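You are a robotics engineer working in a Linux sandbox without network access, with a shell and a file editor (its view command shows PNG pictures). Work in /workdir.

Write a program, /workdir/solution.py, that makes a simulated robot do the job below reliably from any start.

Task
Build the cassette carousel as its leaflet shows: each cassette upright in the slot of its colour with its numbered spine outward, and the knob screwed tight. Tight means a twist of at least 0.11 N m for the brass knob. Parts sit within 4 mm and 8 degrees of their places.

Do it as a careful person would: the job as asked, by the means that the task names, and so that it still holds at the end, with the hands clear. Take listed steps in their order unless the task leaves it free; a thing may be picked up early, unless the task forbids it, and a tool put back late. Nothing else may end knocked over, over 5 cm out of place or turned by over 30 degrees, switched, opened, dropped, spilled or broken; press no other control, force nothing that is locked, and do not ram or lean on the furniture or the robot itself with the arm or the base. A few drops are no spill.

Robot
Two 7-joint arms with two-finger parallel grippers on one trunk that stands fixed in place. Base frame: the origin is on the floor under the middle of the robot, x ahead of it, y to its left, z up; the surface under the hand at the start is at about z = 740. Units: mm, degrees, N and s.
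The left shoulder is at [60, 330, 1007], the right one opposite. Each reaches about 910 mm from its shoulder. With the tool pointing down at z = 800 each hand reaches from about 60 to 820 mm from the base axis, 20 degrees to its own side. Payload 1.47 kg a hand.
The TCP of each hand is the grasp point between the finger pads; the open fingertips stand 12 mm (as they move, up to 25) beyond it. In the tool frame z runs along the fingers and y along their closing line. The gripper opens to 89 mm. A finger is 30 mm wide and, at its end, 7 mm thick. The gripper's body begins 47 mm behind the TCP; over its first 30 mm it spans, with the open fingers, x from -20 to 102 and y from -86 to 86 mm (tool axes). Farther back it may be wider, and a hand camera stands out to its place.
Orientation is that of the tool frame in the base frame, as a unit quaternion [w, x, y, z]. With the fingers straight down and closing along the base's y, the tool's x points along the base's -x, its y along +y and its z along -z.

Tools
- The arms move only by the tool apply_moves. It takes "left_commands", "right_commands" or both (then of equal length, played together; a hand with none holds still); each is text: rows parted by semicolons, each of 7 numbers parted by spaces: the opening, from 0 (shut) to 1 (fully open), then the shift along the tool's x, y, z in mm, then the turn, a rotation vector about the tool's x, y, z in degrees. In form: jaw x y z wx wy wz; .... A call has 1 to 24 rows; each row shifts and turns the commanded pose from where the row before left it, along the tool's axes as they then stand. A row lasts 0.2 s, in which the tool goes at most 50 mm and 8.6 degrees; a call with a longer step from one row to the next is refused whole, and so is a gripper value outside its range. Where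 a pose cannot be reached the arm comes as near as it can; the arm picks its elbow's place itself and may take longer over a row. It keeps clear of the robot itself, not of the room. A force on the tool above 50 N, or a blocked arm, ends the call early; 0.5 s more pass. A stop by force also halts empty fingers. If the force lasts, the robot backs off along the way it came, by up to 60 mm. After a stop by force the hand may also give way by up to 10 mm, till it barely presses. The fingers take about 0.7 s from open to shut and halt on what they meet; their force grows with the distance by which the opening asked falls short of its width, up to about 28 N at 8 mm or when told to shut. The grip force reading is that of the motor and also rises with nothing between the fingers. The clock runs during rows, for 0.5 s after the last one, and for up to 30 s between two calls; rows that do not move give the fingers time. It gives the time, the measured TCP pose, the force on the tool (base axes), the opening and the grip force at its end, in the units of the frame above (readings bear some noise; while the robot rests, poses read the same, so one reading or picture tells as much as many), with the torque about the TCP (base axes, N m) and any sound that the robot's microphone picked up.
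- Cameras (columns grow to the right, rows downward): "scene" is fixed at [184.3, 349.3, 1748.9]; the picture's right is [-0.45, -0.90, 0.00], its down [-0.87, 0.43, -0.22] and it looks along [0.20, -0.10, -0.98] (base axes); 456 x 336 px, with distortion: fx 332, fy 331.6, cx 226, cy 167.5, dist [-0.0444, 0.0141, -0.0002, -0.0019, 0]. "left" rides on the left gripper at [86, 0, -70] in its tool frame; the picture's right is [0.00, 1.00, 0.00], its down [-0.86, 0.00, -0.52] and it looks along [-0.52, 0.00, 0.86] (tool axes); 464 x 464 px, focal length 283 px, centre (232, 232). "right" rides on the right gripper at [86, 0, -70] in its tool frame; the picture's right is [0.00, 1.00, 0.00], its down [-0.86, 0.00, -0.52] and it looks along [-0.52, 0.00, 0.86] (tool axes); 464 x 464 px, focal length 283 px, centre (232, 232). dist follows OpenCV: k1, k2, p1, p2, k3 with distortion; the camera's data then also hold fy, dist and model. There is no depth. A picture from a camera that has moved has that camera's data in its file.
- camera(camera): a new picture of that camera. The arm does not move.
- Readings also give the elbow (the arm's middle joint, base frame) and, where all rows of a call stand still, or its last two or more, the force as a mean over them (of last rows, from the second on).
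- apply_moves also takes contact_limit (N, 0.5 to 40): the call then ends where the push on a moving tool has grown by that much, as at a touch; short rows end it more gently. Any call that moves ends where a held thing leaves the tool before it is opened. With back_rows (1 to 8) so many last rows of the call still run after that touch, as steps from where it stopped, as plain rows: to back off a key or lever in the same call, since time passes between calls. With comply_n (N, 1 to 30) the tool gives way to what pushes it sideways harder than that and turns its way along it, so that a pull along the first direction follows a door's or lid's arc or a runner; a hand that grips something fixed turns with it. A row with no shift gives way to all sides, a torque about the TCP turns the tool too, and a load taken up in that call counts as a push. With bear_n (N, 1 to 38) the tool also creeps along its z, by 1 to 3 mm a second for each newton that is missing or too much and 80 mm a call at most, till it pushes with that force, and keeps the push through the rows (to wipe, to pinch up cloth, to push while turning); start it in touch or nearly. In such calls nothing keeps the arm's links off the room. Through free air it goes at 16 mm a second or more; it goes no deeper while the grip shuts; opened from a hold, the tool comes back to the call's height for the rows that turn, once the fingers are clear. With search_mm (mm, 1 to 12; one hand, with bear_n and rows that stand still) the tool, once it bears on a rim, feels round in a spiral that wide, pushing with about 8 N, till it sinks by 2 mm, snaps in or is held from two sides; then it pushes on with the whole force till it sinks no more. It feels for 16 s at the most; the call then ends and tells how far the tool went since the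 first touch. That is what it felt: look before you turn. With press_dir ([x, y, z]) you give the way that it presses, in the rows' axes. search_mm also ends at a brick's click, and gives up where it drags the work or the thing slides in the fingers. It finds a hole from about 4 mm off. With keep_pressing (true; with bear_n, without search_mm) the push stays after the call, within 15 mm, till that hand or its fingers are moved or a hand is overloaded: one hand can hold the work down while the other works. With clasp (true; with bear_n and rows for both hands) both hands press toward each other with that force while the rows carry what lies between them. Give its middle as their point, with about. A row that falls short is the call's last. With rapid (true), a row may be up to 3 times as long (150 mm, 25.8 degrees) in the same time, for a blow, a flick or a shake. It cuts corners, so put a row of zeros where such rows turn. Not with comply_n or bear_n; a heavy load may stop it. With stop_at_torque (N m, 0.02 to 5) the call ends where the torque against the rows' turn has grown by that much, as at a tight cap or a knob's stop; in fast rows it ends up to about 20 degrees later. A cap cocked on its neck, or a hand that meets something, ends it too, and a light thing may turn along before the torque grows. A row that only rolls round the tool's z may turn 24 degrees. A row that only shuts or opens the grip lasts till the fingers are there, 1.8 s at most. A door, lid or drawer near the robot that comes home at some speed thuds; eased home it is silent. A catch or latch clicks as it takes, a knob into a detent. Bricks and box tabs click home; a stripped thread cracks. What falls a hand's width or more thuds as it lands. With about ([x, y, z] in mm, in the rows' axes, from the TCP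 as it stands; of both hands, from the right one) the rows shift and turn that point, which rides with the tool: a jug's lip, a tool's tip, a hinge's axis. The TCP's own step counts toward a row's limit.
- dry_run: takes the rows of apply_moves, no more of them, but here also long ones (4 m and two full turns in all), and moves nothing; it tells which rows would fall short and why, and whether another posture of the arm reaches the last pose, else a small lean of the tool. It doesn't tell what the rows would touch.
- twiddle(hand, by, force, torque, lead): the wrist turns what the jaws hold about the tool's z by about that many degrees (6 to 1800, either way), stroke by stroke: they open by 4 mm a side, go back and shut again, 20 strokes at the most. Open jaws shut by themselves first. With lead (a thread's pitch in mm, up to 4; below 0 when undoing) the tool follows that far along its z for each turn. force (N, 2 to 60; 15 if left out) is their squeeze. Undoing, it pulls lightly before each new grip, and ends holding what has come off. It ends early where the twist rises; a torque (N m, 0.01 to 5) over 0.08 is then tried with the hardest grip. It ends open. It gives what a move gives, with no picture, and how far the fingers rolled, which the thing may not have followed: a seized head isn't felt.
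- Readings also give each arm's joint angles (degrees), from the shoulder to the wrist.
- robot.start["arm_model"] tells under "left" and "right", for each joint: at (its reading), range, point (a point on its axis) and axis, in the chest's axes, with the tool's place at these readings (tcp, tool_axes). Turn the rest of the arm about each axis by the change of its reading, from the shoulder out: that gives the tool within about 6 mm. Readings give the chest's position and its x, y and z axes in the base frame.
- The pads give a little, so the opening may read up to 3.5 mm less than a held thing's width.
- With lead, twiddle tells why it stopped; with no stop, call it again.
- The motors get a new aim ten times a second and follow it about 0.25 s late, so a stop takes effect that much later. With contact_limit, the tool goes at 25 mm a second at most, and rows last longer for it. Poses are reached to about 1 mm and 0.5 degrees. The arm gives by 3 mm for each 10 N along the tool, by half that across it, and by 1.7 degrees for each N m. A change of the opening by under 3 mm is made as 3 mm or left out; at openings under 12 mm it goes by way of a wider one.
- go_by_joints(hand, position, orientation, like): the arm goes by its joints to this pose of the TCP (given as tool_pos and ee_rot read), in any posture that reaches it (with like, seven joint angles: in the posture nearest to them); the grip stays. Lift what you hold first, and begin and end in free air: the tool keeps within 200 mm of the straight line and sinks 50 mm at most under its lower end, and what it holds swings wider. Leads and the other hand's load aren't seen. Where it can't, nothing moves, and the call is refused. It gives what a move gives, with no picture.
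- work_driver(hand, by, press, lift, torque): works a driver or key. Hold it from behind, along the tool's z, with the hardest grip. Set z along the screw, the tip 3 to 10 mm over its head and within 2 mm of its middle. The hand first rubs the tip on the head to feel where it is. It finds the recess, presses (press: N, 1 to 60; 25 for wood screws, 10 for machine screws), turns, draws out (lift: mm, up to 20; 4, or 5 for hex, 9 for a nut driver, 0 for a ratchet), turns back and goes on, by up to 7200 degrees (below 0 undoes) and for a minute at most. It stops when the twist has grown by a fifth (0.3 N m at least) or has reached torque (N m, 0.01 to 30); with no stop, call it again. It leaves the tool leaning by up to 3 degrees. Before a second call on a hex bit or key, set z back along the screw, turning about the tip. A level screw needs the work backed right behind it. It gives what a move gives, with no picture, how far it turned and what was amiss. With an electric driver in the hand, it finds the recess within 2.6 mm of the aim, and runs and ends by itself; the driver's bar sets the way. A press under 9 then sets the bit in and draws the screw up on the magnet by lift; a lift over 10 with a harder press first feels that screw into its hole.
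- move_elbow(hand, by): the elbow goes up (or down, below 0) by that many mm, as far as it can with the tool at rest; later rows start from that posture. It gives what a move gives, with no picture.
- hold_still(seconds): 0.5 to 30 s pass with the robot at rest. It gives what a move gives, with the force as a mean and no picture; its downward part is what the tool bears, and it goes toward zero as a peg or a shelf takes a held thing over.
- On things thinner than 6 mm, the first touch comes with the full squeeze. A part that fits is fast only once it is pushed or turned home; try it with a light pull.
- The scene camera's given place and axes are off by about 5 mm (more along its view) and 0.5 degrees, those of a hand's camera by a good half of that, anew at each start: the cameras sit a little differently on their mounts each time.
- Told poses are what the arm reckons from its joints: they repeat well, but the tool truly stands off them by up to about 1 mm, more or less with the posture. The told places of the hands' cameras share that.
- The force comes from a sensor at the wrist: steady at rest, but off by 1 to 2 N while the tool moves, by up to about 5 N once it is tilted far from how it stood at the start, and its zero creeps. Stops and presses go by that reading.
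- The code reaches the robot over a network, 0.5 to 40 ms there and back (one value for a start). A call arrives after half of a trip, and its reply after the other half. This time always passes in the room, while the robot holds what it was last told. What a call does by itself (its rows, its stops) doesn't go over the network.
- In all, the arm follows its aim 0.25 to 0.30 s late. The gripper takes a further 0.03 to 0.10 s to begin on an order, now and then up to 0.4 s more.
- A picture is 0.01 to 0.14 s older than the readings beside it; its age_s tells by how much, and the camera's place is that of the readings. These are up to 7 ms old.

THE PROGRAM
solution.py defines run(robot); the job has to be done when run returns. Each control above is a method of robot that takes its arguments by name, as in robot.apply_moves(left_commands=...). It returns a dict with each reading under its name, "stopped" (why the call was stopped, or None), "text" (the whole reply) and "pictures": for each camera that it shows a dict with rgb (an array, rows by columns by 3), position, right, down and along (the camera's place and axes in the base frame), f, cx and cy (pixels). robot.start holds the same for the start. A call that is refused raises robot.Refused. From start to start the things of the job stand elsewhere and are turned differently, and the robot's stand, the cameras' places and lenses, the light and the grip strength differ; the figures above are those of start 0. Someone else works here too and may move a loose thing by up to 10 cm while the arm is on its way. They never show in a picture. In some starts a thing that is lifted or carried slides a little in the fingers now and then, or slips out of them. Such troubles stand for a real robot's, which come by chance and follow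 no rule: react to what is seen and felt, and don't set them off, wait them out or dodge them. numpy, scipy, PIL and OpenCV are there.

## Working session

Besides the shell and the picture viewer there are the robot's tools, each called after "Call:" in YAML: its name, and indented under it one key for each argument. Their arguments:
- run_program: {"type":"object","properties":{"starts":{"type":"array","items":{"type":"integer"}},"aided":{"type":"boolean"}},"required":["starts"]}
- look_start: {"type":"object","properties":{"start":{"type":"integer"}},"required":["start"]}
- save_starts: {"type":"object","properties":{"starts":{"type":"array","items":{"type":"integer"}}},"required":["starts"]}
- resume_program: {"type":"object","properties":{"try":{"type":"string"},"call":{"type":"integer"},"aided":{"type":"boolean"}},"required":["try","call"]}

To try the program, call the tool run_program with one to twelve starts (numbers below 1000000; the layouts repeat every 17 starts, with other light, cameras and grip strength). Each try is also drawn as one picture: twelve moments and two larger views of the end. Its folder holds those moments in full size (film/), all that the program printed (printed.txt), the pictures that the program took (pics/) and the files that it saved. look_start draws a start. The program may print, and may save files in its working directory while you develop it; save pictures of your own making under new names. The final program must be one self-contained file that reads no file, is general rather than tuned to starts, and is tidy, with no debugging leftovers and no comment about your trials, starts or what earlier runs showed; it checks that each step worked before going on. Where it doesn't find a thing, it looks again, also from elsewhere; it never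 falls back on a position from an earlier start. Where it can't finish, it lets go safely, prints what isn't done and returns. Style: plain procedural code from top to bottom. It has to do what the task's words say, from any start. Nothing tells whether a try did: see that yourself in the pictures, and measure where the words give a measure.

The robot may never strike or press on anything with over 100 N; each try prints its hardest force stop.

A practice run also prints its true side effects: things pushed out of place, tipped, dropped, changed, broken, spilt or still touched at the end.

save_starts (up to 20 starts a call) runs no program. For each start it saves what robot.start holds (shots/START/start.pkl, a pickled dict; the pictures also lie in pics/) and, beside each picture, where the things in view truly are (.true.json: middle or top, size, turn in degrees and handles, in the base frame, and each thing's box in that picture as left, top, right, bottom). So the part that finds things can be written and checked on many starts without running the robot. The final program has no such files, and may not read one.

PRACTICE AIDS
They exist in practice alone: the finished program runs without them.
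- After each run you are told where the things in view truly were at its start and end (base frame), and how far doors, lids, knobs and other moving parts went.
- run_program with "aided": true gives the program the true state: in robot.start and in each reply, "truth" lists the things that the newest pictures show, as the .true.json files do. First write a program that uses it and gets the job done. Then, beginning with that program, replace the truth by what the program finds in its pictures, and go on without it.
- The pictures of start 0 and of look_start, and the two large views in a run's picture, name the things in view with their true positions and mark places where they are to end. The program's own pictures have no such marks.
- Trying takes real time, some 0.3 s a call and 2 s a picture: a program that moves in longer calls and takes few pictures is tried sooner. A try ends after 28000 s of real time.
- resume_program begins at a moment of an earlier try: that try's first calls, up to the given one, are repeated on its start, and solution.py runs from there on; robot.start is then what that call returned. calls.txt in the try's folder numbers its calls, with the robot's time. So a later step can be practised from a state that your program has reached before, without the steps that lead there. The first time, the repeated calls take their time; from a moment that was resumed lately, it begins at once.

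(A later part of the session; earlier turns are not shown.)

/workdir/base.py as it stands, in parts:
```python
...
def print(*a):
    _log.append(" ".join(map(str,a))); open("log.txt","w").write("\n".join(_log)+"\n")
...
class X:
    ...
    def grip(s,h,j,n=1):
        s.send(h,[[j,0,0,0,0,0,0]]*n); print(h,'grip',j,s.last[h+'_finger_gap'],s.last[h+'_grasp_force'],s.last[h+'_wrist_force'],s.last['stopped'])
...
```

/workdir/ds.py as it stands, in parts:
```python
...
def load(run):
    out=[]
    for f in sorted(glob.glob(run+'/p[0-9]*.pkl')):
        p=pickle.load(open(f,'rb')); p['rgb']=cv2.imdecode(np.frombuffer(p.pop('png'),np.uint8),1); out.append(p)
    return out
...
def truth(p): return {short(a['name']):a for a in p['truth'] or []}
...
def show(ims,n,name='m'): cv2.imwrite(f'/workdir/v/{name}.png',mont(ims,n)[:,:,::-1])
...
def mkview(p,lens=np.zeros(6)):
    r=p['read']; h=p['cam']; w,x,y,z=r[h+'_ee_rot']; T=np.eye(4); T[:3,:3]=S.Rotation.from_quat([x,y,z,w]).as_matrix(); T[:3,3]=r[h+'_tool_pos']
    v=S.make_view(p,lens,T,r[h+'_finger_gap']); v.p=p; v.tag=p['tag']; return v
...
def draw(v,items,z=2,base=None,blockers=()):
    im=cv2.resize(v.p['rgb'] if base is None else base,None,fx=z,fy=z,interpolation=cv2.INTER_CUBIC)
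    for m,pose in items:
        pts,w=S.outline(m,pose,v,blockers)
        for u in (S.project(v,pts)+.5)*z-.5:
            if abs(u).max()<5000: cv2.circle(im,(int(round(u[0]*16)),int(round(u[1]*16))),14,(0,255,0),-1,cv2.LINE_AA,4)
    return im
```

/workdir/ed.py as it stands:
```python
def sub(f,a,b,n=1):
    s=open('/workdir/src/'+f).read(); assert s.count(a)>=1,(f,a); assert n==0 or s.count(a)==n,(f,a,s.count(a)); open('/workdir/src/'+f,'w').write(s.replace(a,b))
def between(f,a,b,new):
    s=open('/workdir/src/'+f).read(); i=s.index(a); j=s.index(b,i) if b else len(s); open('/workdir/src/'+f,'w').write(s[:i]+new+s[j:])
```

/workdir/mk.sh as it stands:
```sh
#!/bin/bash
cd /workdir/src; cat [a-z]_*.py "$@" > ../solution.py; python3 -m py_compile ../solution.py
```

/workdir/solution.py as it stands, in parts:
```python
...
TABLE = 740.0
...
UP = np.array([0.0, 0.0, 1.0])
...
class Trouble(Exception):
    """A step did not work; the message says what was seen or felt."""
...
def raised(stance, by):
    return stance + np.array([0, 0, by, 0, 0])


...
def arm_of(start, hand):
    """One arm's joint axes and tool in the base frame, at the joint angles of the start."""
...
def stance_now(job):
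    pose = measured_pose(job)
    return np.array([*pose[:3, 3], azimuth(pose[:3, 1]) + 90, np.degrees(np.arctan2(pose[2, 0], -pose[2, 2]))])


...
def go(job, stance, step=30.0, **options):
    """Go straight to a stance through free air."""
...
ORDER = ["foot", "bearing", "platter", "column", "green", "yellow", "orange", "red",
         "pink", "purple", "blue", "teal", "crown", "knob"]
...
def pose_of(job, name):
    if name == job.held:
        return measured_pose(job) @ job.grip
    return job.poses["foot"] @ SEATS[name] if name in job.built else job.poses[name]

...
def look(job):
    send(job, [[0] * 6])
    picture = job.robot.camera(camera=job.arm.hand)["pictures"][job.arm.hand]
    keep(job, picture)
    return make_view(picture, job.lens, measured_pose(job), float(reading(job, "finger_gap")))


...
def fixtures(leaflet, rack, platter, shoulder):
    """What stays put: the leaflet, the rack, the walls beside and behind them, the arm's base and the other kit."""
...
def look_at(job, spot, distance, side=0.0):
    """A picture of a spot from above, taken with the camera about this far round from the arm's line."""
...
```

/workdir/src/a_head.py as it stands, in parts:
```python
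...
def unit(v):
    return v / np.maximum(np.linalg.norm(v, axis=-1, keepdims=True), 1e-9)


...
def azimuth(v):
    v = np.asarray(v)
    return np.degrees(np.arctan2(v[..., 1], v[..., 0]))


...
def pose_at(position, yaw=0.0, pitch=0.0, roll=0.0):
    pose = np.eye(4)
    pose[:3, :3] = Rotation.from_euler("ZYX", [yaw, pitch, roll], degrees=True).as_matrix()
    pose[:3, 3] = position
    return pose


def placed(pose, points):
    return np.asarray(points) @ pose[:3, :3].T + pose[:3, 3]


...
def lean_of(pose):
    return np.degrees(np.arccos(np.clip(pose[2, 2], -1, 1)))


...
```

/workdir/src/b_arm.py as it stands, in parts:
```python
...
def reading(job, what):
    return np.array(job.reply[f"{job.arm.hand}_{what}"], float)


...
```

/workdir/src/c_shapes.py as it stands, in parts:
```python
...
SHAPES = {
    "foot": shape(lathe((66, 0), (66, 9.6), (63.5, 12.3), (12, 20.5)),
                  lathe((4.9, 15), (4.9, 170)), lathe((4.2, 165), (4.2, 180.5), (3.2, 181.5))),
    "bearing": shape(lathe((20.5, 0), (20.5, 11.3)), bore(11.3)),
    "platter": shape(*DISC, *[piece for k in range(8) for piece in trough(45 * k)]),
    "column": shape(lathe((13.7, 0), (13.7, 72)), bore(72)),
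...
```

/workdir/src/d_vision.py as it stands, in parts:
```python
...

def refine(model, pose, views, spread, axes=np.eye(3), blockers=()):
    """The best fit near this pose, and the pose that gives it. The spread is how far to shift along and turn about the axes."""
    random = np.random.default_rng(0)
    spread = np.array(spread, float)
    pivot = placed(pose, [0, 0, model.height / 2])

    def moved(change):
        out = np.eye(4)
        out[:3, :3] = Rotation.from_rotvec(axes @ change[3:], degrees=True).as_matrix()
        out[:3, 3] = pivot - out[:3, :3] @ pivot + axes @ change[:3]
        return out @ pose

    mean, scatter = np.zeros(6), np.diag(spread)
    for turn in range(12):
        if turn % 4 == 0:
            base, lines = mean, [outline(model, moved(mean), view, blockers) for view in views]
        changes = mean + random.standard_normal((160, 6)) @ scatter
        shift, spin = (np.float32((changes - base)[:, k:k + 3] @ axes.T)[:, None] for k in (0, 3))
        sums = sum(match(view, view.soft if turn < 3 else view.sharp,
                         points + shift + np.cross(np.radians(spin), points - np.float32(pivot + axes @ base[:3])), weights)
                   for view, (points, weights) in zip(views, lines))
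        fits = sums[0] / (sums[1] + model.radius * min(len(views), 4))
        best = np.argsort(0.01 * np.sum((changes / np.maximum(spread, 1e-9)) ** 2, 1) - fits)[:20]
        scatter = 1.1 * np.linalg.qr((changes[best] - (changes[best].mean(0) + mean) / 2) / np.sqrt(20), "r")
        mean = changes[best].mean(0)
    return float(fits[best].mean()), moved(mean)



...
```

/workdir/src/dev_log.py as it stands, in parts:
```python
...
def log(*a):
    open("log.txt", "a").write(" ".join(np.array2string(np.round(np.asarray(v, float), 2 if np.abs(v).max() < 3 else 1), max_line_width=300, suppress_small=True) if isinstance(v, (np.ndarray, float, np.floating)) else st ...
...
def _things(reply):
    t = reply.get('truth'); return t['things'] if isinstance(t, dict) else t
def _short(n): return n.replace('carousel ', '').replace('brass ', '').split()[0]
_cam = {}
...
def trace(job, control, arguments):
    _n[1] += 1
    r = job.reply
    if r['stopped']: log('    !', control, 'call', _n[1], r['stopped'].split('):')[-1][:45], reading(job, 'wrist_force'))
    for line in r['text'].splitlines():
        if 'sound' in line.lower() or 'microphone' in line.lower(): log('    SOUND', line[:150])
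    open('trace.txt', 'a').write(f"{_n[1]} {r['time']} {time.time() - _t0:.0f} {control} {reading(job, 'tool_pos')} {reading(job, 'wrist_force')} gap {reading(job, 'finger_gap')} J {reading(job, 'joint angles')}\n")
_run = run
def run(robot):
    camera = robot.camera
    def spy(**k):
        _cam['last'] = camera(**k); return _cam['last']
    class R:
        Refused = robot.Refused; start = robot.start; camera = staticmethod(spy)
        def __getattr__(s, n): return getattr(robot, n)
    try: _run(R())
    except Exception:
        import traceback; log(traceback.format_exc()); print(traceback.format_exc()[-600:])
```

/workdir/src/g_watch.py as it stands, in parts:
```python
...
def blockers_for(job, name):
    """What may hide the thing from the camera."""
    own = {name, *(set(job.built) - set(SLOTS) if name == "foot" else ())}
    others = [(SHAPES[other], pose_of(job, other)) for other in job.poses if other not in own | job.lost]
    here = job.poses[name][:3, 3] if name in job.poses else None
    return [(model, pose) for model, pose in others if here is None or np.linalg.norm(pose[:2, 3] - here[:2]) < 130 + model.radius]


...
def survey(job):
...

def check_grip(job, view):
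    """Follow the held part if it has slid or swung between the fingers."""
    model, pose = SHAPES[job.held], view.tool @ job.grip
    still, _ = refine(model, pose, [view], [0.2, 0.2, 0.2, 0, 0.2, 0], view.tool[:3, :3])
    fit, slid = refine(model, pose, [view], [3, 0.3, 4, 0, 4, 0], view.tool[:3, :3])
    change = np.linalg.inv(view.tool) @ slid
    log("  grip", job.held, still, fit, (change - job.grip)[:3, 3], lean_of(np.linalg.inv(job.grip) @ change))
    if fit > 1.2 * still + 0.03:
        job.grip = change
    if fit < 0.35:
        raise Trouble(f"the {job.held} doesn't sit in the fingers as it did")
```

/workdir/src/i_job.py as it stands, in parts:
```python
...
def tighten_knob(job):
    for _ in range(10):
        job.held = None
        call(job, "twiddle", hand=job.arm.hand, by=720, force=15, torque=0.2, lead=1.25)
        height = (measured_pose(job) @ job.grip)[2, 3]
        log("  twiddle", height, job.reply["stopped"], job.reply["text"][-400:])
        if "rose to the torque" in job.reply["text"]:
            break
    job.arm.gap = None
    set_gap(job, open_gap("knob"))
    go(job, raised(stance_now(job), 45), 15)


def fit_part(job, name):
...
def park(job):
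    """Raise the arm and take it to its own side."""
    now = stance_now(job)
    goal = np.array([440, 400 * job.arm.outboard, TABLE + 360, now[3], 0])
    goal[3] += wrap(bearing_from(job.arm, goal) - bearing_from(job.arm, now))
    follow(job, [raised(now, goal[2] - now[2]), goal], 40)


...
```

View /workdir/v/m.png

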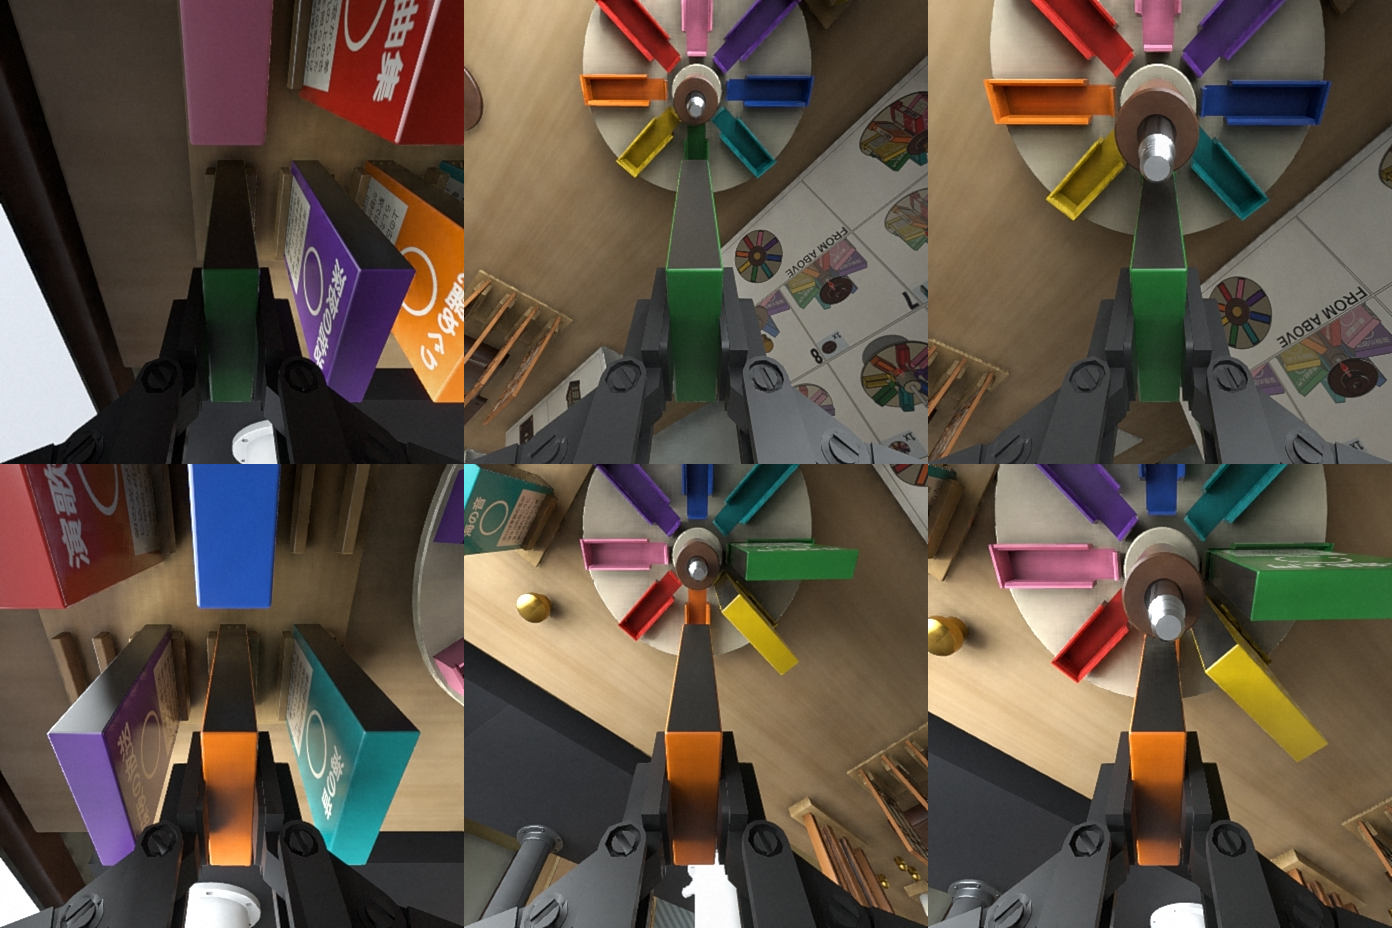

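```bash
cd /workdir && python3 - <<'E'
from ed import *
sub('d_vision.py','''def refine(model, pose, views, spread, axes=np.eye(3), blockers=()):''','''def refine(model, pose, views, spread, axes=np.eye(3), blockers=(), pivot=None):''')
sub('d_vision.py','''    pivot = placed(pose, [0, 0, model.height / 2])
''','''    if pivot is None:
        pivot = placed(pose, [0, 0, model.height / 2])
''')
E
./mk.sh dev_log.py; cat > t5.py <<'E'
from ds import *
import sys
P=load(sys.argv[1])
for k,p in enumerate(P):
    j=p['job']
    if not j['held']: continue
    v=mkview(p,j['lens']); m=S.SHAPES[j['held']]; pose=v.tool@j['grip']
    axes=S.pose_at([0,0,0],S.azimuth(v.tool[:3,1])+90)[:3,:3]; pv=S.placed(v.tool,[0,0,12])
    still,_=S.refine(m,pose,[v],[.2,.2,.2,0,.2,0],axes)
    fit,sl=S.refine(m,pose,[v],[.3,.2,7,0,3,0],axes,pivot=pv)
    d=(sl-pose)[:3,3]@axes; t=truth(p)[j['held']]
    c=S.placed(pose,[0,0,m.height/2])
    print(k,j['held'],'%.2f %.2f'%(still,fit),d.round(1),'lean %.1f'%S.lean_of(sl),'true off',((np.array(t['centre'])-c)@axes).round(1),t['tilt'])
E
python3 t5.py runs/025_start7
```

```text
11 bearing 0.94 1.08 [-0.9  0.4 -1.5] lean 2.3 true off [-0.   0.3 -0.7] 0
16 platter 0.48 0.74 [ 0.4 -0.2  1.9] lean 0.3 true off [ 0.5 -0.  -0. ] 0
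19 column 0.33 1.08 [  0.4  -0.4 -11.4] lean 0.2 true off [  0.8  -0.3 -11.9] 1
22 green 0.91 0.97 [ 1.  -0.3  0.5] lean 0.5 true off [0.5 0.  0.1] 1
23 green 0.91 0.97 [-1.7 -0.1 -0.7] lean 0.8 true off [ 1.2 -0.3 -0.5] 0
26 yellow 0.88 0.89 [ 0.  -0.2 -0.2] lean 0.2 true off [ 0.2 -0.5  0.4] 0
27 yellow 0.83 0.91 [-0.8 -0.4 -0.2] lean 0.3 true off [ 0.5 -0.2 -0.3] 0
30 orange 1.05 1.08 [ -3.7   0.6 -12. ] lean 2.2 true off [0.9 0.  0.1] 0
31 orange 0.88 0.99 [-5.8  0.5 -1.9] lean 3.2 true off [ 0.2  0.1 -0.5] 1
32 orange 1.28 1.28 [-0.   0.1 -0.2] lean 0.3 true off [ 4.1 -0.3  2.3] 2
33 orange 1.28 1.28 [ 0.1 -0.1 -0.1] lean 0.3 true off [ 3.5 -0.4  2.5] 1
34 orange 1.24 1.24 [-0.1 -0.1  0.3] lean 0.5 true off [ 4.2 -0.5  2.7] 2
35 orange 1.33 1.33 [-0.2  0.2  0.1] lean 0.2 true off [3.5 0.  2.4] 2
36 orange 1.21 1.22 [ 0.7 -0.2  0.2] lean 0.3 true off [ 4.2 -0.7  2.4] 1
37 orange 1.30 1.30 [ 0. -0.  0.] lean 0.4 true off [ 4.5 -0.2  2. ] 2
38 orange 1.24 1.25 [ 0.5 -0.   0.7] lean 0.2 true off [3.9 0.  3. ] 2
39 orange 1.22 1.24 [ 0.6 -0.3  0.5] lean 0.5 true off [ 4.4 -0.4  2.6] 2
40 orange 1.26 1.26 [ 0.  -0.1  0.4] lean 0.3 true off [ 4.2 -0.1  2.9] 2
43 red 1.38 1.40 [-0.8  0.3 -0.3] lean 0.5 true off [0.6 0.1 0.5] 0
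44 red 1.04 1.11 [-1.5  0.3 -0.5] lean 0.5 true off [ 0.6 -0.1  0.1] 0
47 pink 1.24 1.24 [-0.1 -0.2 -0.2] lean 0.0 true off [ 0.9 -1.  -0.2] 0
48 pink 1.12 1.21 [-1.7 -0.2  0.1] lean 0.7 true off [ 1.  -0.4 -0.1] 0
51 purple 1.04 1.12 [-0.9  0.1 -0.8] lean 0.3 true off [ 1.   0.3 -0.4] 0
52 purple 1.17 1.13 [-2.7  0.1  2.4] lean 1.2 true off [ 0.9 -0.1  0.3] 0
```

```bash
cd /workdir && cat > t4.py <<'E'
from ds import *
P=load('runs/025_start7'); ims=[]
for k in (30,31,32):
    p=P[k]; j=p['job']; v=mkview(p,j['lens']); m=S.SHAPES[j['held']]; pose=v.tool@j['grip']
    z=4; im=draw(v,[(m,pose)],z); ims.append(im[140*z:420*z,185*z:285*z])
p=P[31]; v=mkview(p,p['job']['lens']); e=np.hypot(v.sharp[...,0],v.sharp[...,1]); e=np.dstack([np.clip(e*150,0,255).astype(np.uint8)]*3)
ims.append(cv2.resize(e,None,fx=z,fy=z)[140*z:420*z,185*z:285*z])
show(ims,4)
E
python3 t4.py
```

```text
(no output)
```

View /workdir/v/m.png

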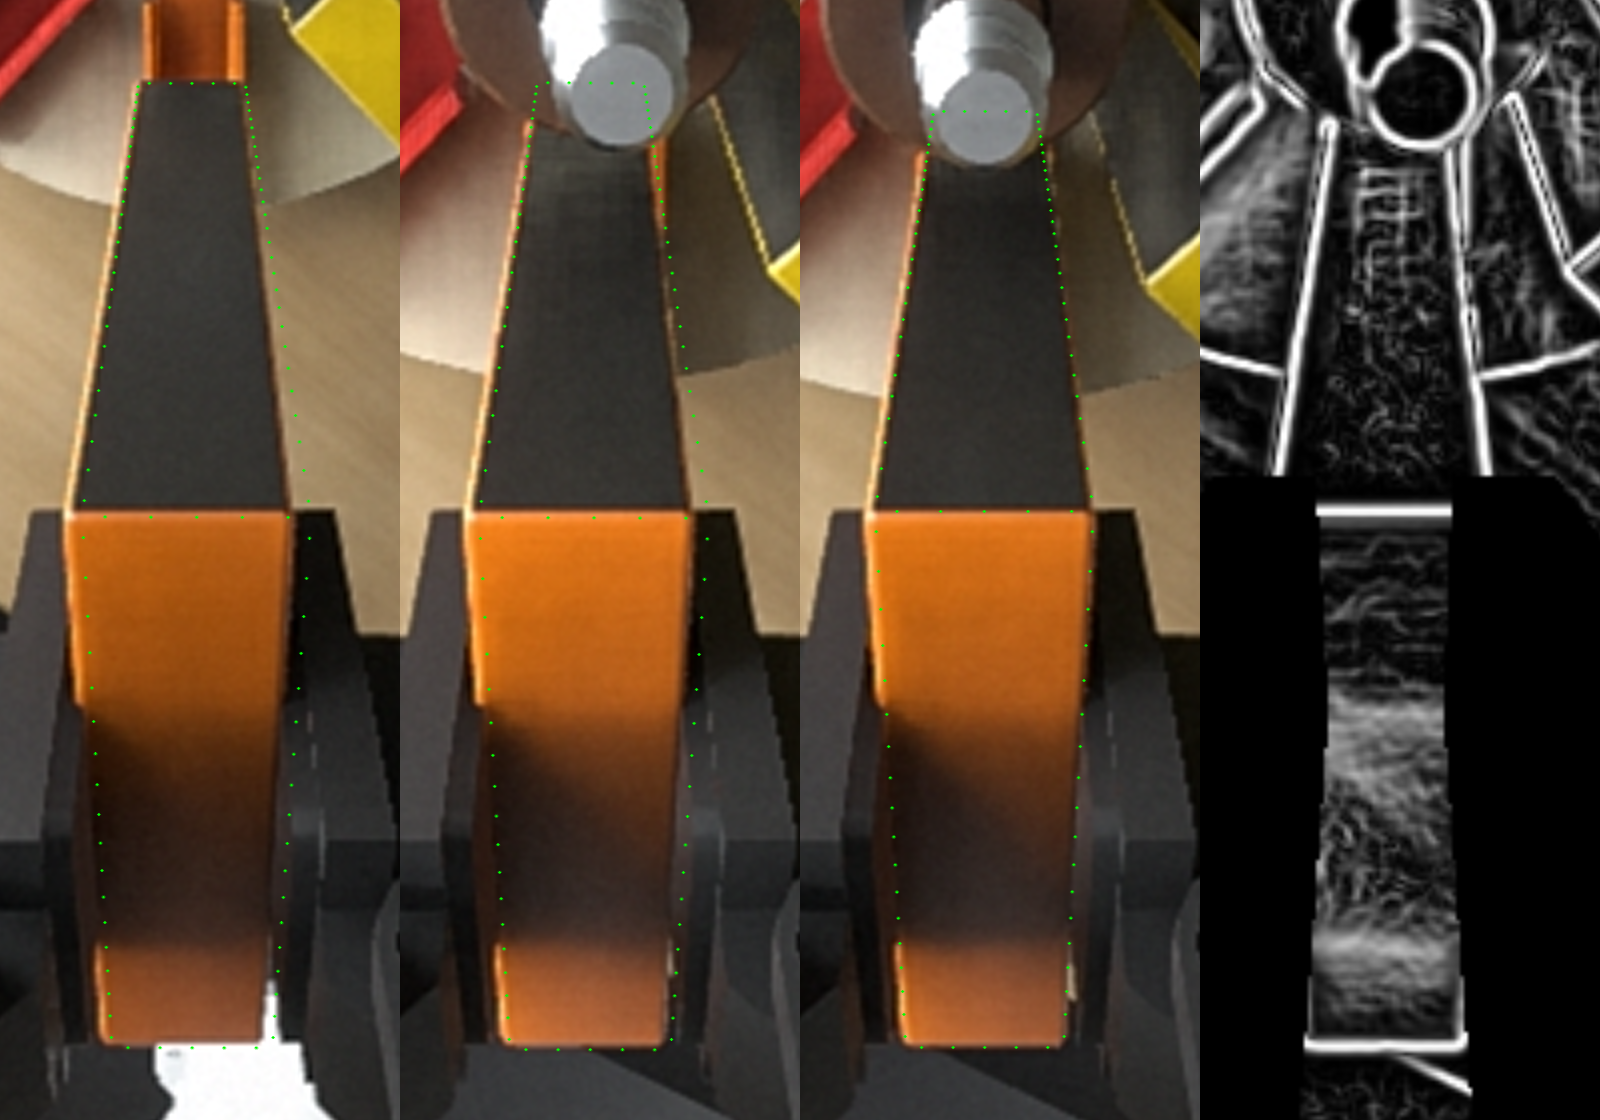

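```bash
cd /workdir && cat > t5.py <<'E'
from ds import *
import sys
P=load(sys.argv[1])
for k,p in enumerate(P):
    j=p['job']
    if not j['held'] or 31<k<41: continue
    v=mkview(p,j['lens']); m=S.SHAPES[j['held']]; pose=v.tool@j['grip']
    job=S.SimpleNamespace(**j); job.poses=dict(j['poses']); job.poses[j['held']]=pose; job.held=None
    bl=S.blockers_for(job,j['held'])
    cross=np.abs(S.unit(m.edges[:,1])@j['grip'][1,:3])>.6
    m=S.SimpleNamespace(**{**vars(m),'edges':m.edges[cross]})
    axes=S.pose_at([0,0,0],S.azimuth(v.tool[:3,1])+90)[:3,:3]; pv=S.placed(v.tool,[0,0,12])
    still,_=S.refine(m,pose,[v],[.3,.2,.3,0,.2,0],axes,bl)
    fit,sl=S.refine(m,pose,[v],[.3,.2,5,0,2,0],axes,bl,pivot=pv)
    d=(sl-pose)[:3,3]@axes; t=truth(p)[j['held']]
    c=S.placed(pose,[0,0,m.height/2])
    print(k,j['held'],'%.2f %.2f'%(still,fit),d.round(1),'lean %.1f'%S.lean_of(sl),'true off',((np.array(t['centre'])-c)@axes).round(1),t['tilt'])
E
python3 t5.py runs/025_start7
```

```text
11 bearing 0.93 1.12 [0.4 0.3 0.5] lean 2.8 true off [-0.   0.3 -0.7] 0
16 platter 0.89 0.94 [ 0.2 -0.   1.8] lean 0.3 true off [ 0.5 -0.  -0. ] 0
19 column 0.05 1.20 [  0.1  -0.1 -11.5] lean 0.3 true off [  0.8  -0.3 -11.9] 1
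22 green 0.88 0.93 [ 1.  -0.1  0.4] lean 0.7 true off [0.5 0.  0.1] 1
23 green 0.95 0.97 [-0.9  0.1 -0.4] lean 0.5 true off [ 1.2 -0.3 -0.5] 0
26 yellow 0.79 0.81 [ 0.1 -0.4 -0. ] lean 0.2 true off [ 0.2 -0.5  0.4] 0
27 yellow 0.80 0.81 [-0.3 -0.3 -0. ] lean 0.2 true off [ 0.5 -0.2 -0.3] 0
30 orange 1.09 1.09 [ 0.   0.1 -0.5] lean 0.2 true off [0.9 0.  0.1] 0
31 orange 1.18 1.18 [-0.7  0.  -0.6] lean 0.3 true off [ 0.2  0.1 -0.5] 1
43 red 1.01 1.02 [-0.1  0.1  0.2] lean 0.4 true off [0.6 0.1 0.5] 0
44 red 1.02 1.02 [-0.1  0.  -0.3] lean 0.1 true off [ 0.6 -0.1  0.1] 0
47 pink 1.10 1.11 [-0.1 -0.1 -0.2] lean 0.1 true off [ 0.9 -1.  -0.2] 0
48 pink 1.14 1.14 [-0.2 -0.   0.6] lean 0.1 true off [ 1.  -0.4 -0.1] 0
51 purple 0.69 0.64 [-0.4  0.1 -0.7] lean 0.1 true off [ 1.   0.3 -0.4] 0
52 purple 1.09 1.10 [0.9 0.  0.7] lean 1.0 true off [ 0.9 -0.1  0.3] 0
```

```bash
cd /workdir && python3 - <<'E'
from ed import *
between('g_watch.py','def check_grip',None,'''def check_grip(job, view):
    """Follow the held part if it has slid or swung between the fingers; its edges along the closing line show that."""
    model, pose, blockers = SHAPES[job.held], view.tool @ job.grip, blockers_for(job, job.held)
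    model = SimpleNamespace(**{**vars(model), "edges": model.edges[np.abs(unit(model.edges[:, 1]) @ job.grip[1, :3]) > 0.6]})
    axes = pose_at([0, 0, 0], azimuth(view.tool[:3, 1]) + 90)[:3, :3]
    still, _ = refine(model, pose, [view], [0.3, 0.2, 0.3, 0, 0.2, 0], axes, blockers)
    fit, slid = refine(model, pose, [view], [0.3, 0.2, 6, 0, 2, 0], axes, blockers, placed(view.tool, [0, 0, 12]))
    log("  grip", job.held, still, fit, (slid - pose)[:3, 3] @ axes, lean_of(slid))
    if fit > 1.25 * still + 0.05:
        job.grip = np.linalg.inv(view.tool) @ slid
    if fit < 0.35:
        raise Trouble(f"the {job.held} doesn't sit in the fingers as it did")
''')
sub('g_watch.py','''    here = job.poses[name][:3, 3] if name in job.poses else None''','''    here = pose_of(job, name)[:3, 3] if name in job.poses else None''')
between('i_job.py','def run(robot)',None,'''def recover(job, name):
    pass


def run(robot):
    job = SimpleNamespace(robot=robot, reply=robot.start, arm=arm_of(robot.start, "right"), lens=np.zeros(6),
                          poses={}, built=[], lost=set(), fixtures=[], held=None, width=0.0, grip=None)
    try:
        park(job)
        job.arm = arm_of(robot.start, "left")
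        survey(job)
        for name in ORDER:
            log("==", name, job.reply["time"])
            for _ in range(4):
                try:
                    fit_part(job, name)
                    break
                except Trouble as trouble:
                    log("TROUBLE", trouble)
                    if recover(job, name):
                        break
        park(job)
    except Trouble as trouble:
        print(f"Stopped: {trouble}. Not done: {', '.join(name for name in ORDER if name not in job.built)}.")
        log("STOPPED", trouble)
''')
open('src/dev_stats.py','w').write('''
def recover(job, name):
    if not job.lost:
        raise Trouble("dev stop")
    name = job.lost.pop(); at = job.poses[name]; job.lost.add(name)
    look(job)
    go(job, raised(stance_now(job), max(TABLE + 260 - stance_now(job)[2], 0)))
    spot = at[:3, 3] * [1, 1, 0] + TABLE * UP
    for side in (-100, 0, 100):
        look_at(job, spot, 380, side)
    t = {_short(a['name']): a for a in _things(_cam['last'])}
    a = t.get(name)
    log("DROP", name, "from", at[:3, 3], "to", a and (a['centre'], a['yaw'], a['tilt'], a['foot_top_z']))
    if a is None: raise Trouble("dev: gone")
    c = np.array(a['centre'])
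    for side in (-60, 60): look_at(job, c, 250, side)
    job.lost.clear()
    if a['tilt'] < 5 and a['foot_top_z'][0] < 746:
        job.poses[name] = pose_at([c[0], c[1], a['foot_top_z'][0]], a['yaw'] - 90)
        return False
    if name in ('platter', 'bearing', 'crown', 'knob', 'foot'): raise Trouble("dev: lying")
    job.fixtures.append([c[0], c[1], 0, 0, 0, 55, a['foot_top_z'][1]]); del job.poses[name]
    if name == 'column': ORDER[-2:] = []
    return True
''')
E
./mk.sh dev_log.py dev_stats.py; wc -l solution.py
```

```text
1417 solution.py
```

Call:
run_program:
  starts: [1,2,3]
  aided: true

```text
start 1: the program ran to its end; ended at 1038 s after 733 calls; force stops 0; side effects: none; picture: runs/026_start1/film.png
truly, at the start (base frame, mm): carousel foot middle [682.0, 126.0, 831.0], turned 112.0 degrees; brass bearing middle [524.0, 370.0, 745.0], turned -12.0 degrees; carousel platter middle [712.0, -112.0, 763.0], turned -81.0 degrees; red cassette case middle [752.0, 398.0, 798.0], turned -90.0 degrees; orange cassette case middle [648.0, 352.0, 798.0], turned -90.0 degrees; yellow cassette case middle [752.0, 306.0, 798.0], turned -90.0 degrees; green cassette case middle [648.0, 444.0, 798.0], turned -90.0 degrees; teal cassette case middle [648.0, 306.0, 798.0], turned -90.0 degrees; blue cassette case middle [752.0, 352.0, 798.0], turned -90.0 degrees; purple cassette case middle [648.0, 398.0, 798.0], turned -90.0 degrees; pink cassette case middle [752.0, 444.0, 798.0], turned -90.0 degrees; carousel column middle [841.0, 184.0, 776.0], turned 166.0 degrees; carousel crown middle [523.0, 97.0, 750.0], turned -61.0 degrees; brass knob middle [487.0, 303.0, 755.0], turned 2.0 degrees; lantern post middle [555.0, -267.0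, 828.0], turned -90.0 degrees; paper panel middle [673.0, -300.0, 811.0], turned -90.0 degrees
truly, at the end (base frame, mm): carousel foot middle [682.0, 126.0, 831.0], turned 112.0 degrees; carousel platter middle [682.0, 126.0, 794.0], turned 8.0 degrees; red cassette case middle [690.0, 61.0, 831.0], turned 8.0 degrees; orange cassette case middle [571.0, 277.0, 750.0], turned 0.0 degrees; yellow cassette case middle [746.0, 134.0, 832.0], turned 98.0 degrees; green cassette case middle [722.0, 178.0, 831.0], turned 142.0 degrees; teal cassette case middle [673.0, 192.0, 831.0], turned -173.0 degrees; blue cassette case middle [629.0, 167.0, 831.0], turned -127.0 degrees; purple cassette case middle [615.0, 118.0, 831.0], turned -83.0 degrees; pink cassette case middle [641.0, 74.0, 831.0], turned -37.0 degrees; carousel crown middle [682.0, 126.0, 899.0], turned 4.0 degrees; brass knob middle [682.0, 126.0, 925.0], turned 35.0 degrees; lantern post middle [555.0, -423.0, 828.0], turned -90.0 degrees; lantern post middle [555.0, -371.0, 828.0], turned 0.0 degrees; lantern post middle [555.0, -319.0, 828.0], turned 90.0 degrees; lantern post middle [555.0, -267.0, 828.0], turned -90.0 degrees

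start 2: the program ran to its end; ended at 820 s after 508 calls; force stops 0; side effects: none; picture: runs/026_start2/film.png
truly, at the start (base frame, mm): carousel foot middle [586.0, 102.0, 831.0], turned -112.0 degrees; brass bearing middle [431.0, 84.0, 745.0], turned -126.0 degrees; carousel platter middle [703.0, -145.0, 763.0], turned -86.0 degrees; red cassette case middle [702.0, 348.0, 798.0], turned -90.0 degrees; orange cassette case middle [598.0, 302.0, 798.0], turned -90.0 degrees; yellow cassette case middle [702.0, 256.0, 798.0], turned -90.0 degrees; green cassette case middle [598.0, 394.0, 798.0], turned -90.0 degrees; teal cassette case middle [598.0, 256.0, 798.0], turned -90.0 degrees; blue cassette case middle [702.0, 302.0, 798.0], turned -90.0 degrees; purple cassette case middle [598.0, 348.0, 798.0], turned -90.0 degrees; pink cassette case middle [702.0, 394.0, 798.0], turned -90.0 degrees; carousel column middle [493.0, 384.0, 776.0], turned -35.0 degrees; carousel crown middle [479.0, -74.0, 750.0], turned 22.0 degrees; brass knob middle [802.0, 411.0, 755.0], turned -110.0 degrees; lantern post middle [505.0, -317.0, 828.0], turned -90.0 degrees; lantern post middle [505.0, -369.0, 828.0], turned 90.0 degrees
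truly, at the end (base frame, mm): carousel foot middle [586.0, 102.0, 831.0], turned -112.0 degrees; carousel platter middle [586.0, 102.0, 794.0], turned -44.0 degrees; red cassette case middle [540.0, 55.0, 831.0], turned -44.0 degrees; orange cassette case middle [586.0, 36.0, 831.0], turned 0.0 degrees; yellow cassette case middle [634.0, 56.0, 831.0], turned 45.0 degrees; green cassette case middle [651.0, 103.0, 831.0], turned 91.0 degrees; teal cassette case middle [632.0, 148.0, 831.0], turned 136.0 degrees; blue cassette case middle [586.0, 168.0, 832.0], turned -179.0 degrees; purple cassette case middle [867.0, 379.0, 748.0], turned -145.0 degrees; pink cassette case middle [521.0, 102.0, 832.0], turned -90.0 degrees; carousel crown middle [586.0, 103.0, 899.0], turned 52.0 degrees; brass knob middle [586.0, 102.0, 925.0], turned 144.0 degrees; lantern post middle [505.0, -421.0, 828.0], turned 0.0 degrees; lantern post middle [505.0, -369.0, 828.0], turned 90.0 degrees; lantern post middle [505.0, -473.0, 828.0], turned -90.0 degrees; lantern post middle [505.0, -317.0, 828.0], turned -90.0 degrees

start 3: the program ran to its end; ended at 878 s after 544 calls; force stops 0; side effects: none; picture: runs/026_start3/film.png
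truly, at the start (base frame, mm): carousel foot middle [648.0, 90.0, 831.0], turned -90.0 degrees; brass bearing middle [685.0, 205.0, 745.0], turned 2.0 degrees; carousel platter middle [510.0, -147.0, 763.0], turned 98.0 degrees; red cassette case middle [652.0, 348.0, 798.0], turned -90.0 degrees; orange cassette case middle [548.0, 302.0, 798.0], turned -90.0 degrees; yellow cassette case middle [652.0, 256.0, 798.0], turned -90.0 degrees; green cassette case middle [548.0, 394.0, 798.0], turned -90.0 degrees; teal cassette case middle [548.0, 256.0, 798.0], turned -90.0 degrees; blue cassette case middle [652.0, 302.0, 798.0], turned -90.0 degrees; purple cassette case middle [548.0, 348.0, 798.0], turned -90.0 degrees; pink cassette case middle [652.0, 394.0, 798.0], turned -90.0 degrees; carousel column middle [464.0, 193.0, 776.0], turned 4.0 degrees; carousel crown middle [485.0, 60.0, 750.0], turned -114.0 degrees; brass knob middle [452.0, 418.0, 755.0], turned 141.0 degrees; lantern post middle [455.0, -317.0, 828.0], turned -90.0 degrees
truly, at the end (base frame, mm): carousel foot middle [637.0, 81.0, 831.0], turned -89.0 degrees; carousel platter middle [637.0, 81.0, 794.0], turned 33.0 degrees; red cassette case middle [674.0, 26.0, 831.0], turned 33.0 degrees; orange cassette case middle [702.0, 68.0, 831.0], turned 78.0 degrees; yellow cassette case middle [692.0, 117.0, 831.0], turned 123.0 degrees; teal cassette case middle [602.0, 136.0, 831.0], turned -147.0 degrees; blue cassette case middle [573.0, 95.0, 831.0], turned -102.0 degrees; purple cassette case middle [582.0, 45.0, 831.0], turned -57.0 degrees; pink cassette case middle [624.0, 17.0, 831.0], turned -12.0 degrees; carousel crown middle [637.0, 81.0, 899.0], turned -115.0 degrees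; brass knob middle [637.0, 81.0, 925.0], turned 174.0 degrees; lantern post middle [455.0, -421.0, 828.0], turned 0.0 degrees; lantern post middle [455.0, -369.0, 828.0], turned 90.0 degrees; lantern post middle [455.0, -473.0, 828.0], turned -90.0 degrees; lantern post middle [455.0, -317.0, 828.0], turned -90.0 degrees; paper panel middle [573.0, -350.0, 811.0], turned -90.0 degrees
```

```bash
cd /workdir; for s in 1 2 3; do echo "--- $s"; grep -nE "TROUBLE|DROP|STOPPED|SOUND|left the tool|twiddle|seek|Traceback|^foot" runs/026_start$s/log.txt | cut -c1-330; grep -E "^  grip" runs/026_start$s/log.txt | awk '$4>1.25*$3+0.05' ; grep -E "relocate" runs/026_start$s/log.txt | awk '$3<0.7'; tail -1 runs/026_start$s/trace.txt | cut -c1-30; done
```

```text
--- 1
18:foot [682.7 125.8 740. ] spare 12.8 64.1 655.2 53.7
43:    ! apply_moves call 88  the held thing left the tool; the commanded  [-0.1  0.1  0.3]
44:TROUBLE the bearing left the fingers
52:DROP bearing from [525.5 370.  874.8] to ([517.0, 370.0, 745.0], -7.0, 0, [740.0, 751.0])
217:    ! apply_moves call 376  the held thing left the tool; the commanded  [-0.4  0.3  1. ]
218:TROUBLE the orange left the fingers
226:DROP orange from [648.3 351.8 857.9] to ([571.0, 277.0, 750.0], 0.0, 90, [740.0, 761.0])
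442:  twiddle 915.5 None 24, 0.001]
454:  twiddle 913.8 None 24, 0.001]
466:    ! twiddle call 730 the twist at the wrist rose to the torque ask [-0.3 -0.6  1. ]
467:  twiddle 912.5 the twist at the wrist rose to the torque asked for orce: [0.45, -0.16, -0.7]
  grip blue 0.33 0.86 [ 6.1  0.  -2.7] 3.1
  grip teal 0.05 1.06 [ 1.1  0.1 -4.8] 1.01
733 1037.6 1428 apply_moves [ 
--- 2
18:foot [585.8 102.4 740. ] spare 26.1 38.1 573.2 67.1
48:    ! apply_moves call 76  the held thing left the tool; the commanded  [-1.4  0.4  2.2]
207:    ! apply_moves call 340  the held thing left the tool; the commanded  [ 0.  -0.1 -0.2]
208:TROUBLE the purple left the fingers
216:DROP purple from [596.5 347.7 956.6] to ([867.0, 379.0, 748.0], -145.0, 90, [740.0, 757.0])
294:  twiddle 915.4 None .9, -0.002]
306:  twiddle 913.5 None 9, -0.002]
318:    ! twiddle call 505 the twist at the wrist rose to the torque ask [-1.  -0.2  0.1]
319:  twiddle 910.8 the twist at the wrist rose to the torque asked for ce: [0.38, -0.21, 0.06]
  grip green 0.03 1.14 [-0.2  0.  -5.1] 0.23
508 819.5 1123 apply_moves [ 4
--- 3
18:foot [649.9  88.4 740. ] spare -5.8 6.2 637.6 34.6
29:foot [638.6  79.5 740. ] spare 7. 19. 630.7 45.6
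63:    ! apply_moves call 116  the held thing left the tool; the commanded  [-1.2  0.7  2.5]
73:    ! apply_moves call 125  the held thing left the tool; the commanded  [ 1.1 -0.3  1.6]
96:    ! apply_moves call 154  the held thing left the tool; the commanded  [-0.6 -0.5  0.6]
335:  twiddle 917.2 None 6, 0.001]
347:  twiddle 916.3 None 0.906, 0.001]
359:    ! twiddle call 541 the twist at the wrist rose to the torque ask [ 0.5 -0.1  0.3]
360:  twiddle 914.8 the twist at the wrist rose to the torque asked for orce: [0.17, -0.61, 0.12]
  grip platter 0.69 0.92 [-1.95 -0.06  0.52] 2.4
  relocate foot 0.69 [638.2  79.5 740. ] -57. moved [0.2  0.27]
544 877.6 1247 apply_moves [ 4
```

View /workdir/runs/026_start3/film.png

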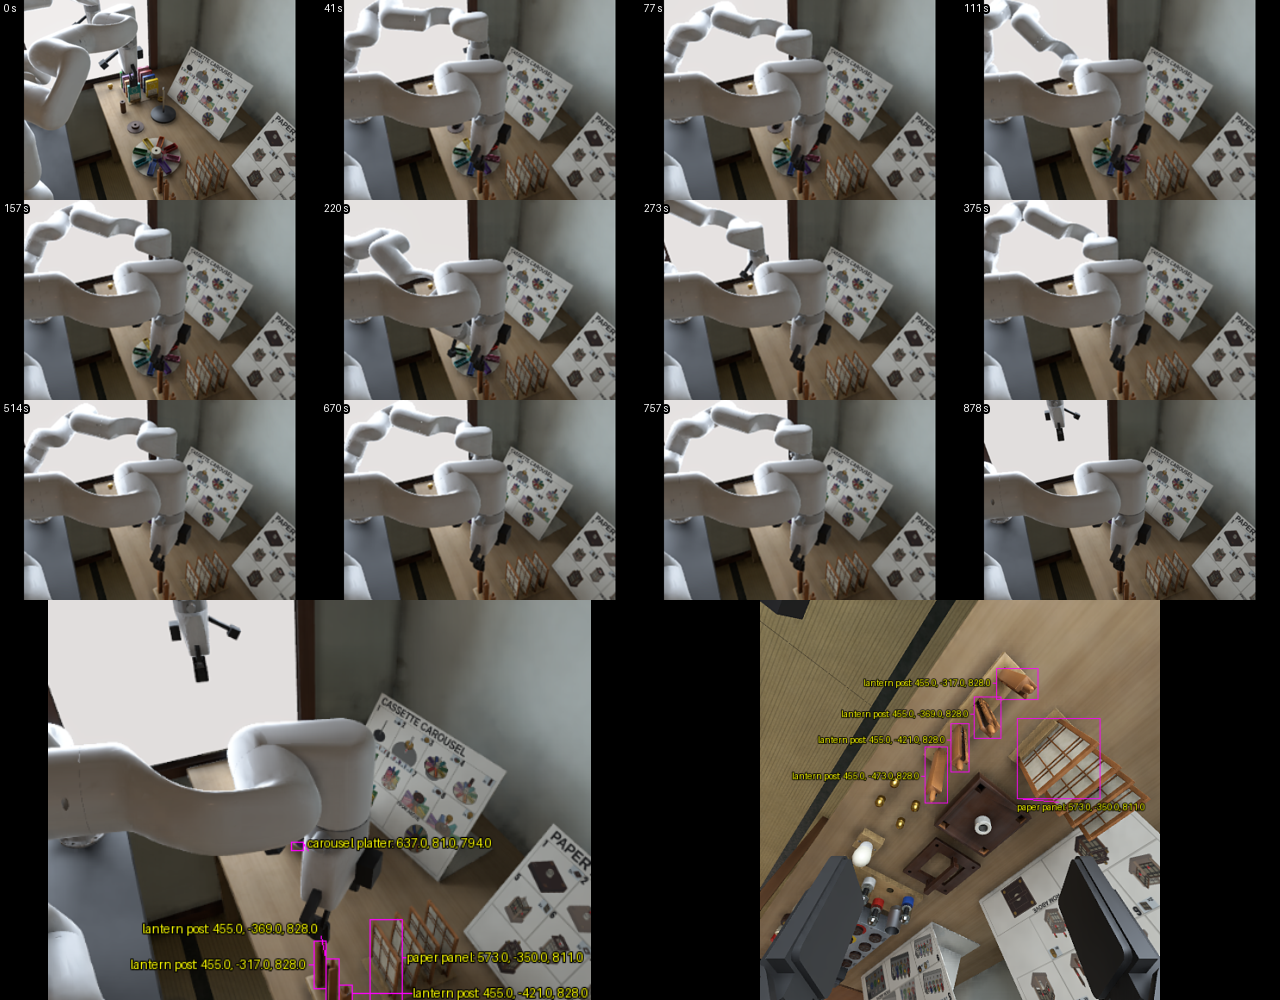

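```bash
cd /workdir && cat > t4.py <<'E'
from ds import *
ims=[]
for r in ('026_start1','026_start2'):
    P=load('runs/'+r)
    L=[k for k,p in enumerate(P) if p['job']['lost']-{'bearing'}]
    print(r,L); ims+=[P[k]['rgb'] for k in (L[0],L[2],L[-2],L[-1])]
show(ims,4)
E
python3 t4.py; sed -n 333,362p runs/026_start3/log.txt | cut -c1-250
```

```text
026_start1 [48, 49, 50, 51, 52, 53]
026_start2 [42, 43, 44, 45, 46, 47]
    ! apply_moves call 538  the force on the tool changed by as much as  [ 1.2  1.4 -2.6]
    sink 918.1 [ 1.   1.8 -1. ]
  twiddle 917.2 None 6, 0.001]
right_wrist_force: [-0.1, -0.9, 0.4]
right_mean force: [-0.14, -0.91, 0.37]
right_torque: [0.13, -0.03, 0.01]
right_finger_gap: 88.8
right_grasp_force: 0.1
right_joint angles: [6.9, -18.2, -14.4, 112.9, -4.3, 84.8, -136.3]
right_elbow: [18.9, -348.0, 1300.9]
chest position: [0.0, 0.1, 1007.0]
chest axes: [[1.0, 0.0, 0.0], [0.0, 1.0, 0.0], [0.0, 0.0, 1.0]]
fingers rolled: 720.0
strokes: 6
  twiddle 916.3 None 0.906, 0.001]
right_wrist_force: [0.1, -0.7, 0.3]
right_mean force: [0.07, -0.6, 0.35]
right_torque: [0.08, 0.03, 0.01]
right_finger_gap: 88.8
right_grasp_force: 0.2
right_joint angles: [6.9, -18.2, -14.4, 112.9, -4.3, 84.8, -136.3]
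right_elbow: [18.9, -348.0, 1300.9]
chest position: [0.0, 0.1, 1007.0]
chest axes: [[1.0, 0.0, 0.0], [0.0, 1.0, 0.0], [0.0, 0.0, 1.0]]
fingers rolled: 720.0
strokes: 6
    ! twiddle call 541 the twist at the wrist rose to the torque ask [ 0.5 -0.1  0.3]
  twiddle 914.8 the twist at the wrist rose to the torque asked for orce: [0.17, -0.61, 0.12]
right_torque: [0.06, 0.05, 0.02]
right_finger_gap: 88.8
```

View /workdir/v/m.png

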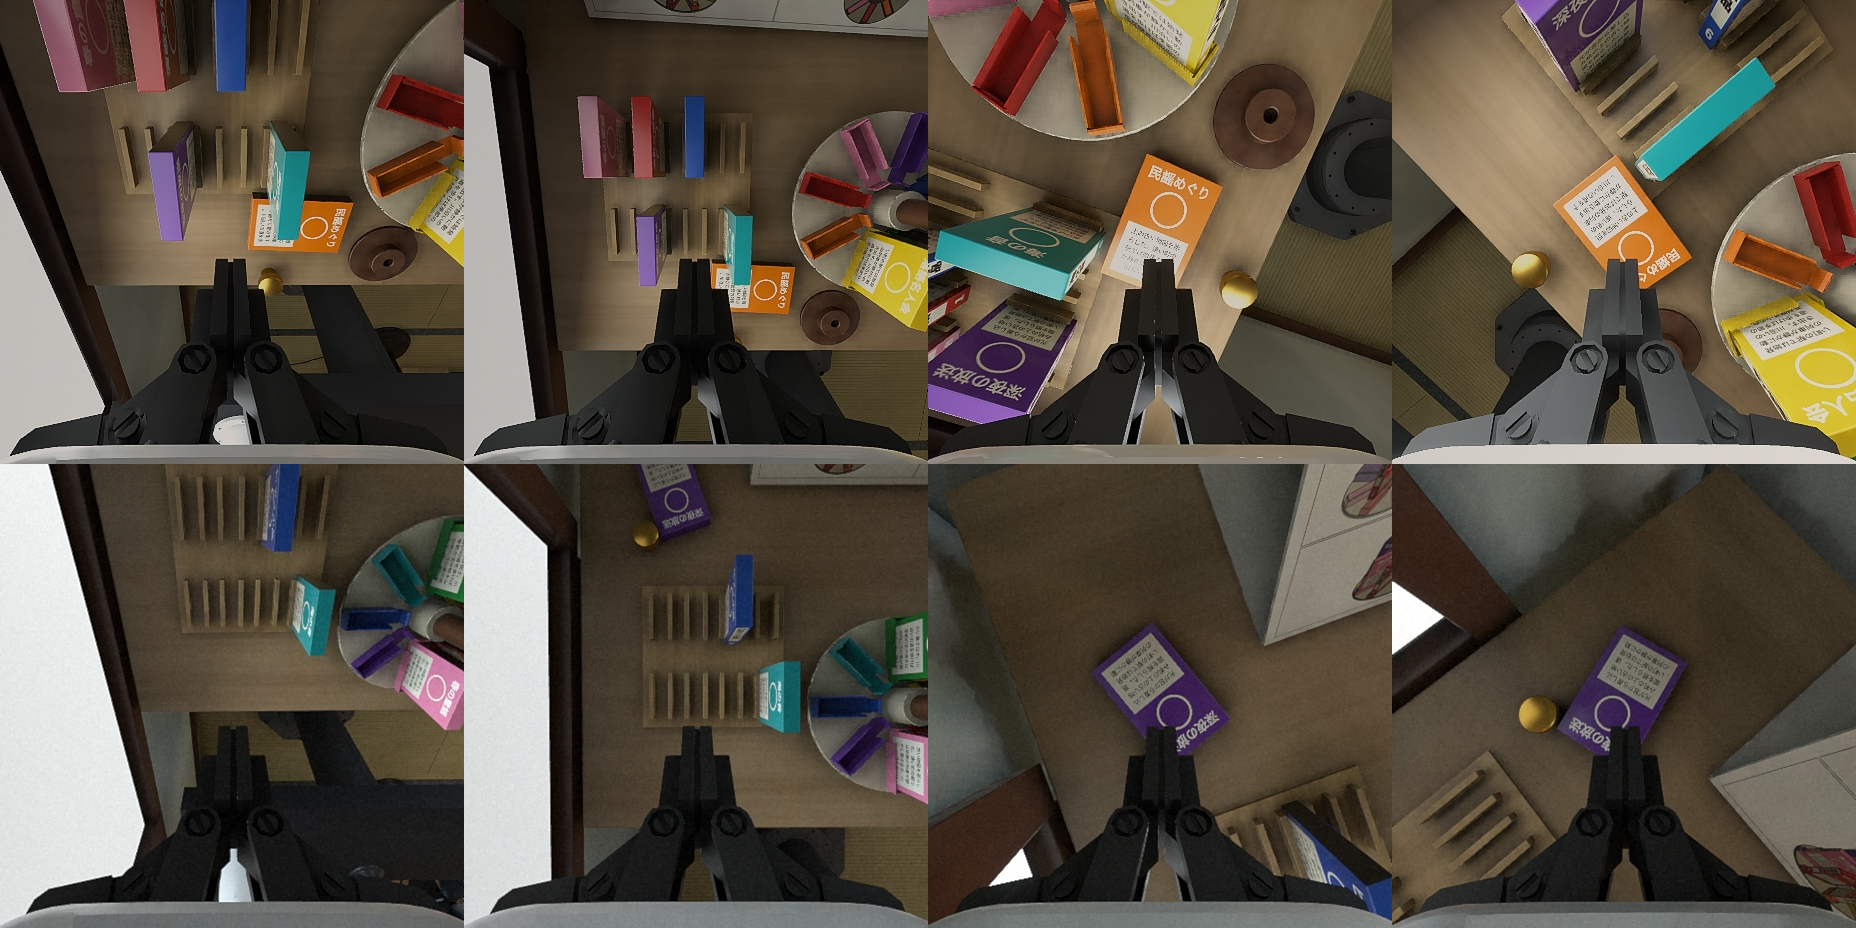

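```bash
cd /workdir && python3 - <<'E'
from ed import *
sub('i_job.py','''job.reply["stopped"], job.reply["text"][-400:])''','''job.reply["stopped"], job.reply["fingers rolled"], reading(job, "torque"), reading(job, "joint angles")[6])''')
E
./mk.sh dev_log.py dev_stats.py; cat > st.sh <<'E'
#!/bin/bash
for d in /workdir/runs/$1_start*; do echo "--- $(basename $d) $(tail -1 $d/trace.txt | cut -d' ' -f1-3)"; grep -E "TROUBLE|DROP|STOPPED|SOUND|seek|Traceback|Error|DONE|NOTE" $d/log.txt | cut -c1-200; grep -E "^  grip" $d/log.txt | awk '$4>1.25*$3+0.05 || $4<0.55' ; grep -E "relocate" $d/log.txt | awk '$3<0.65'; done
E
chmod +x st.sh
```

```text
(no output)
```

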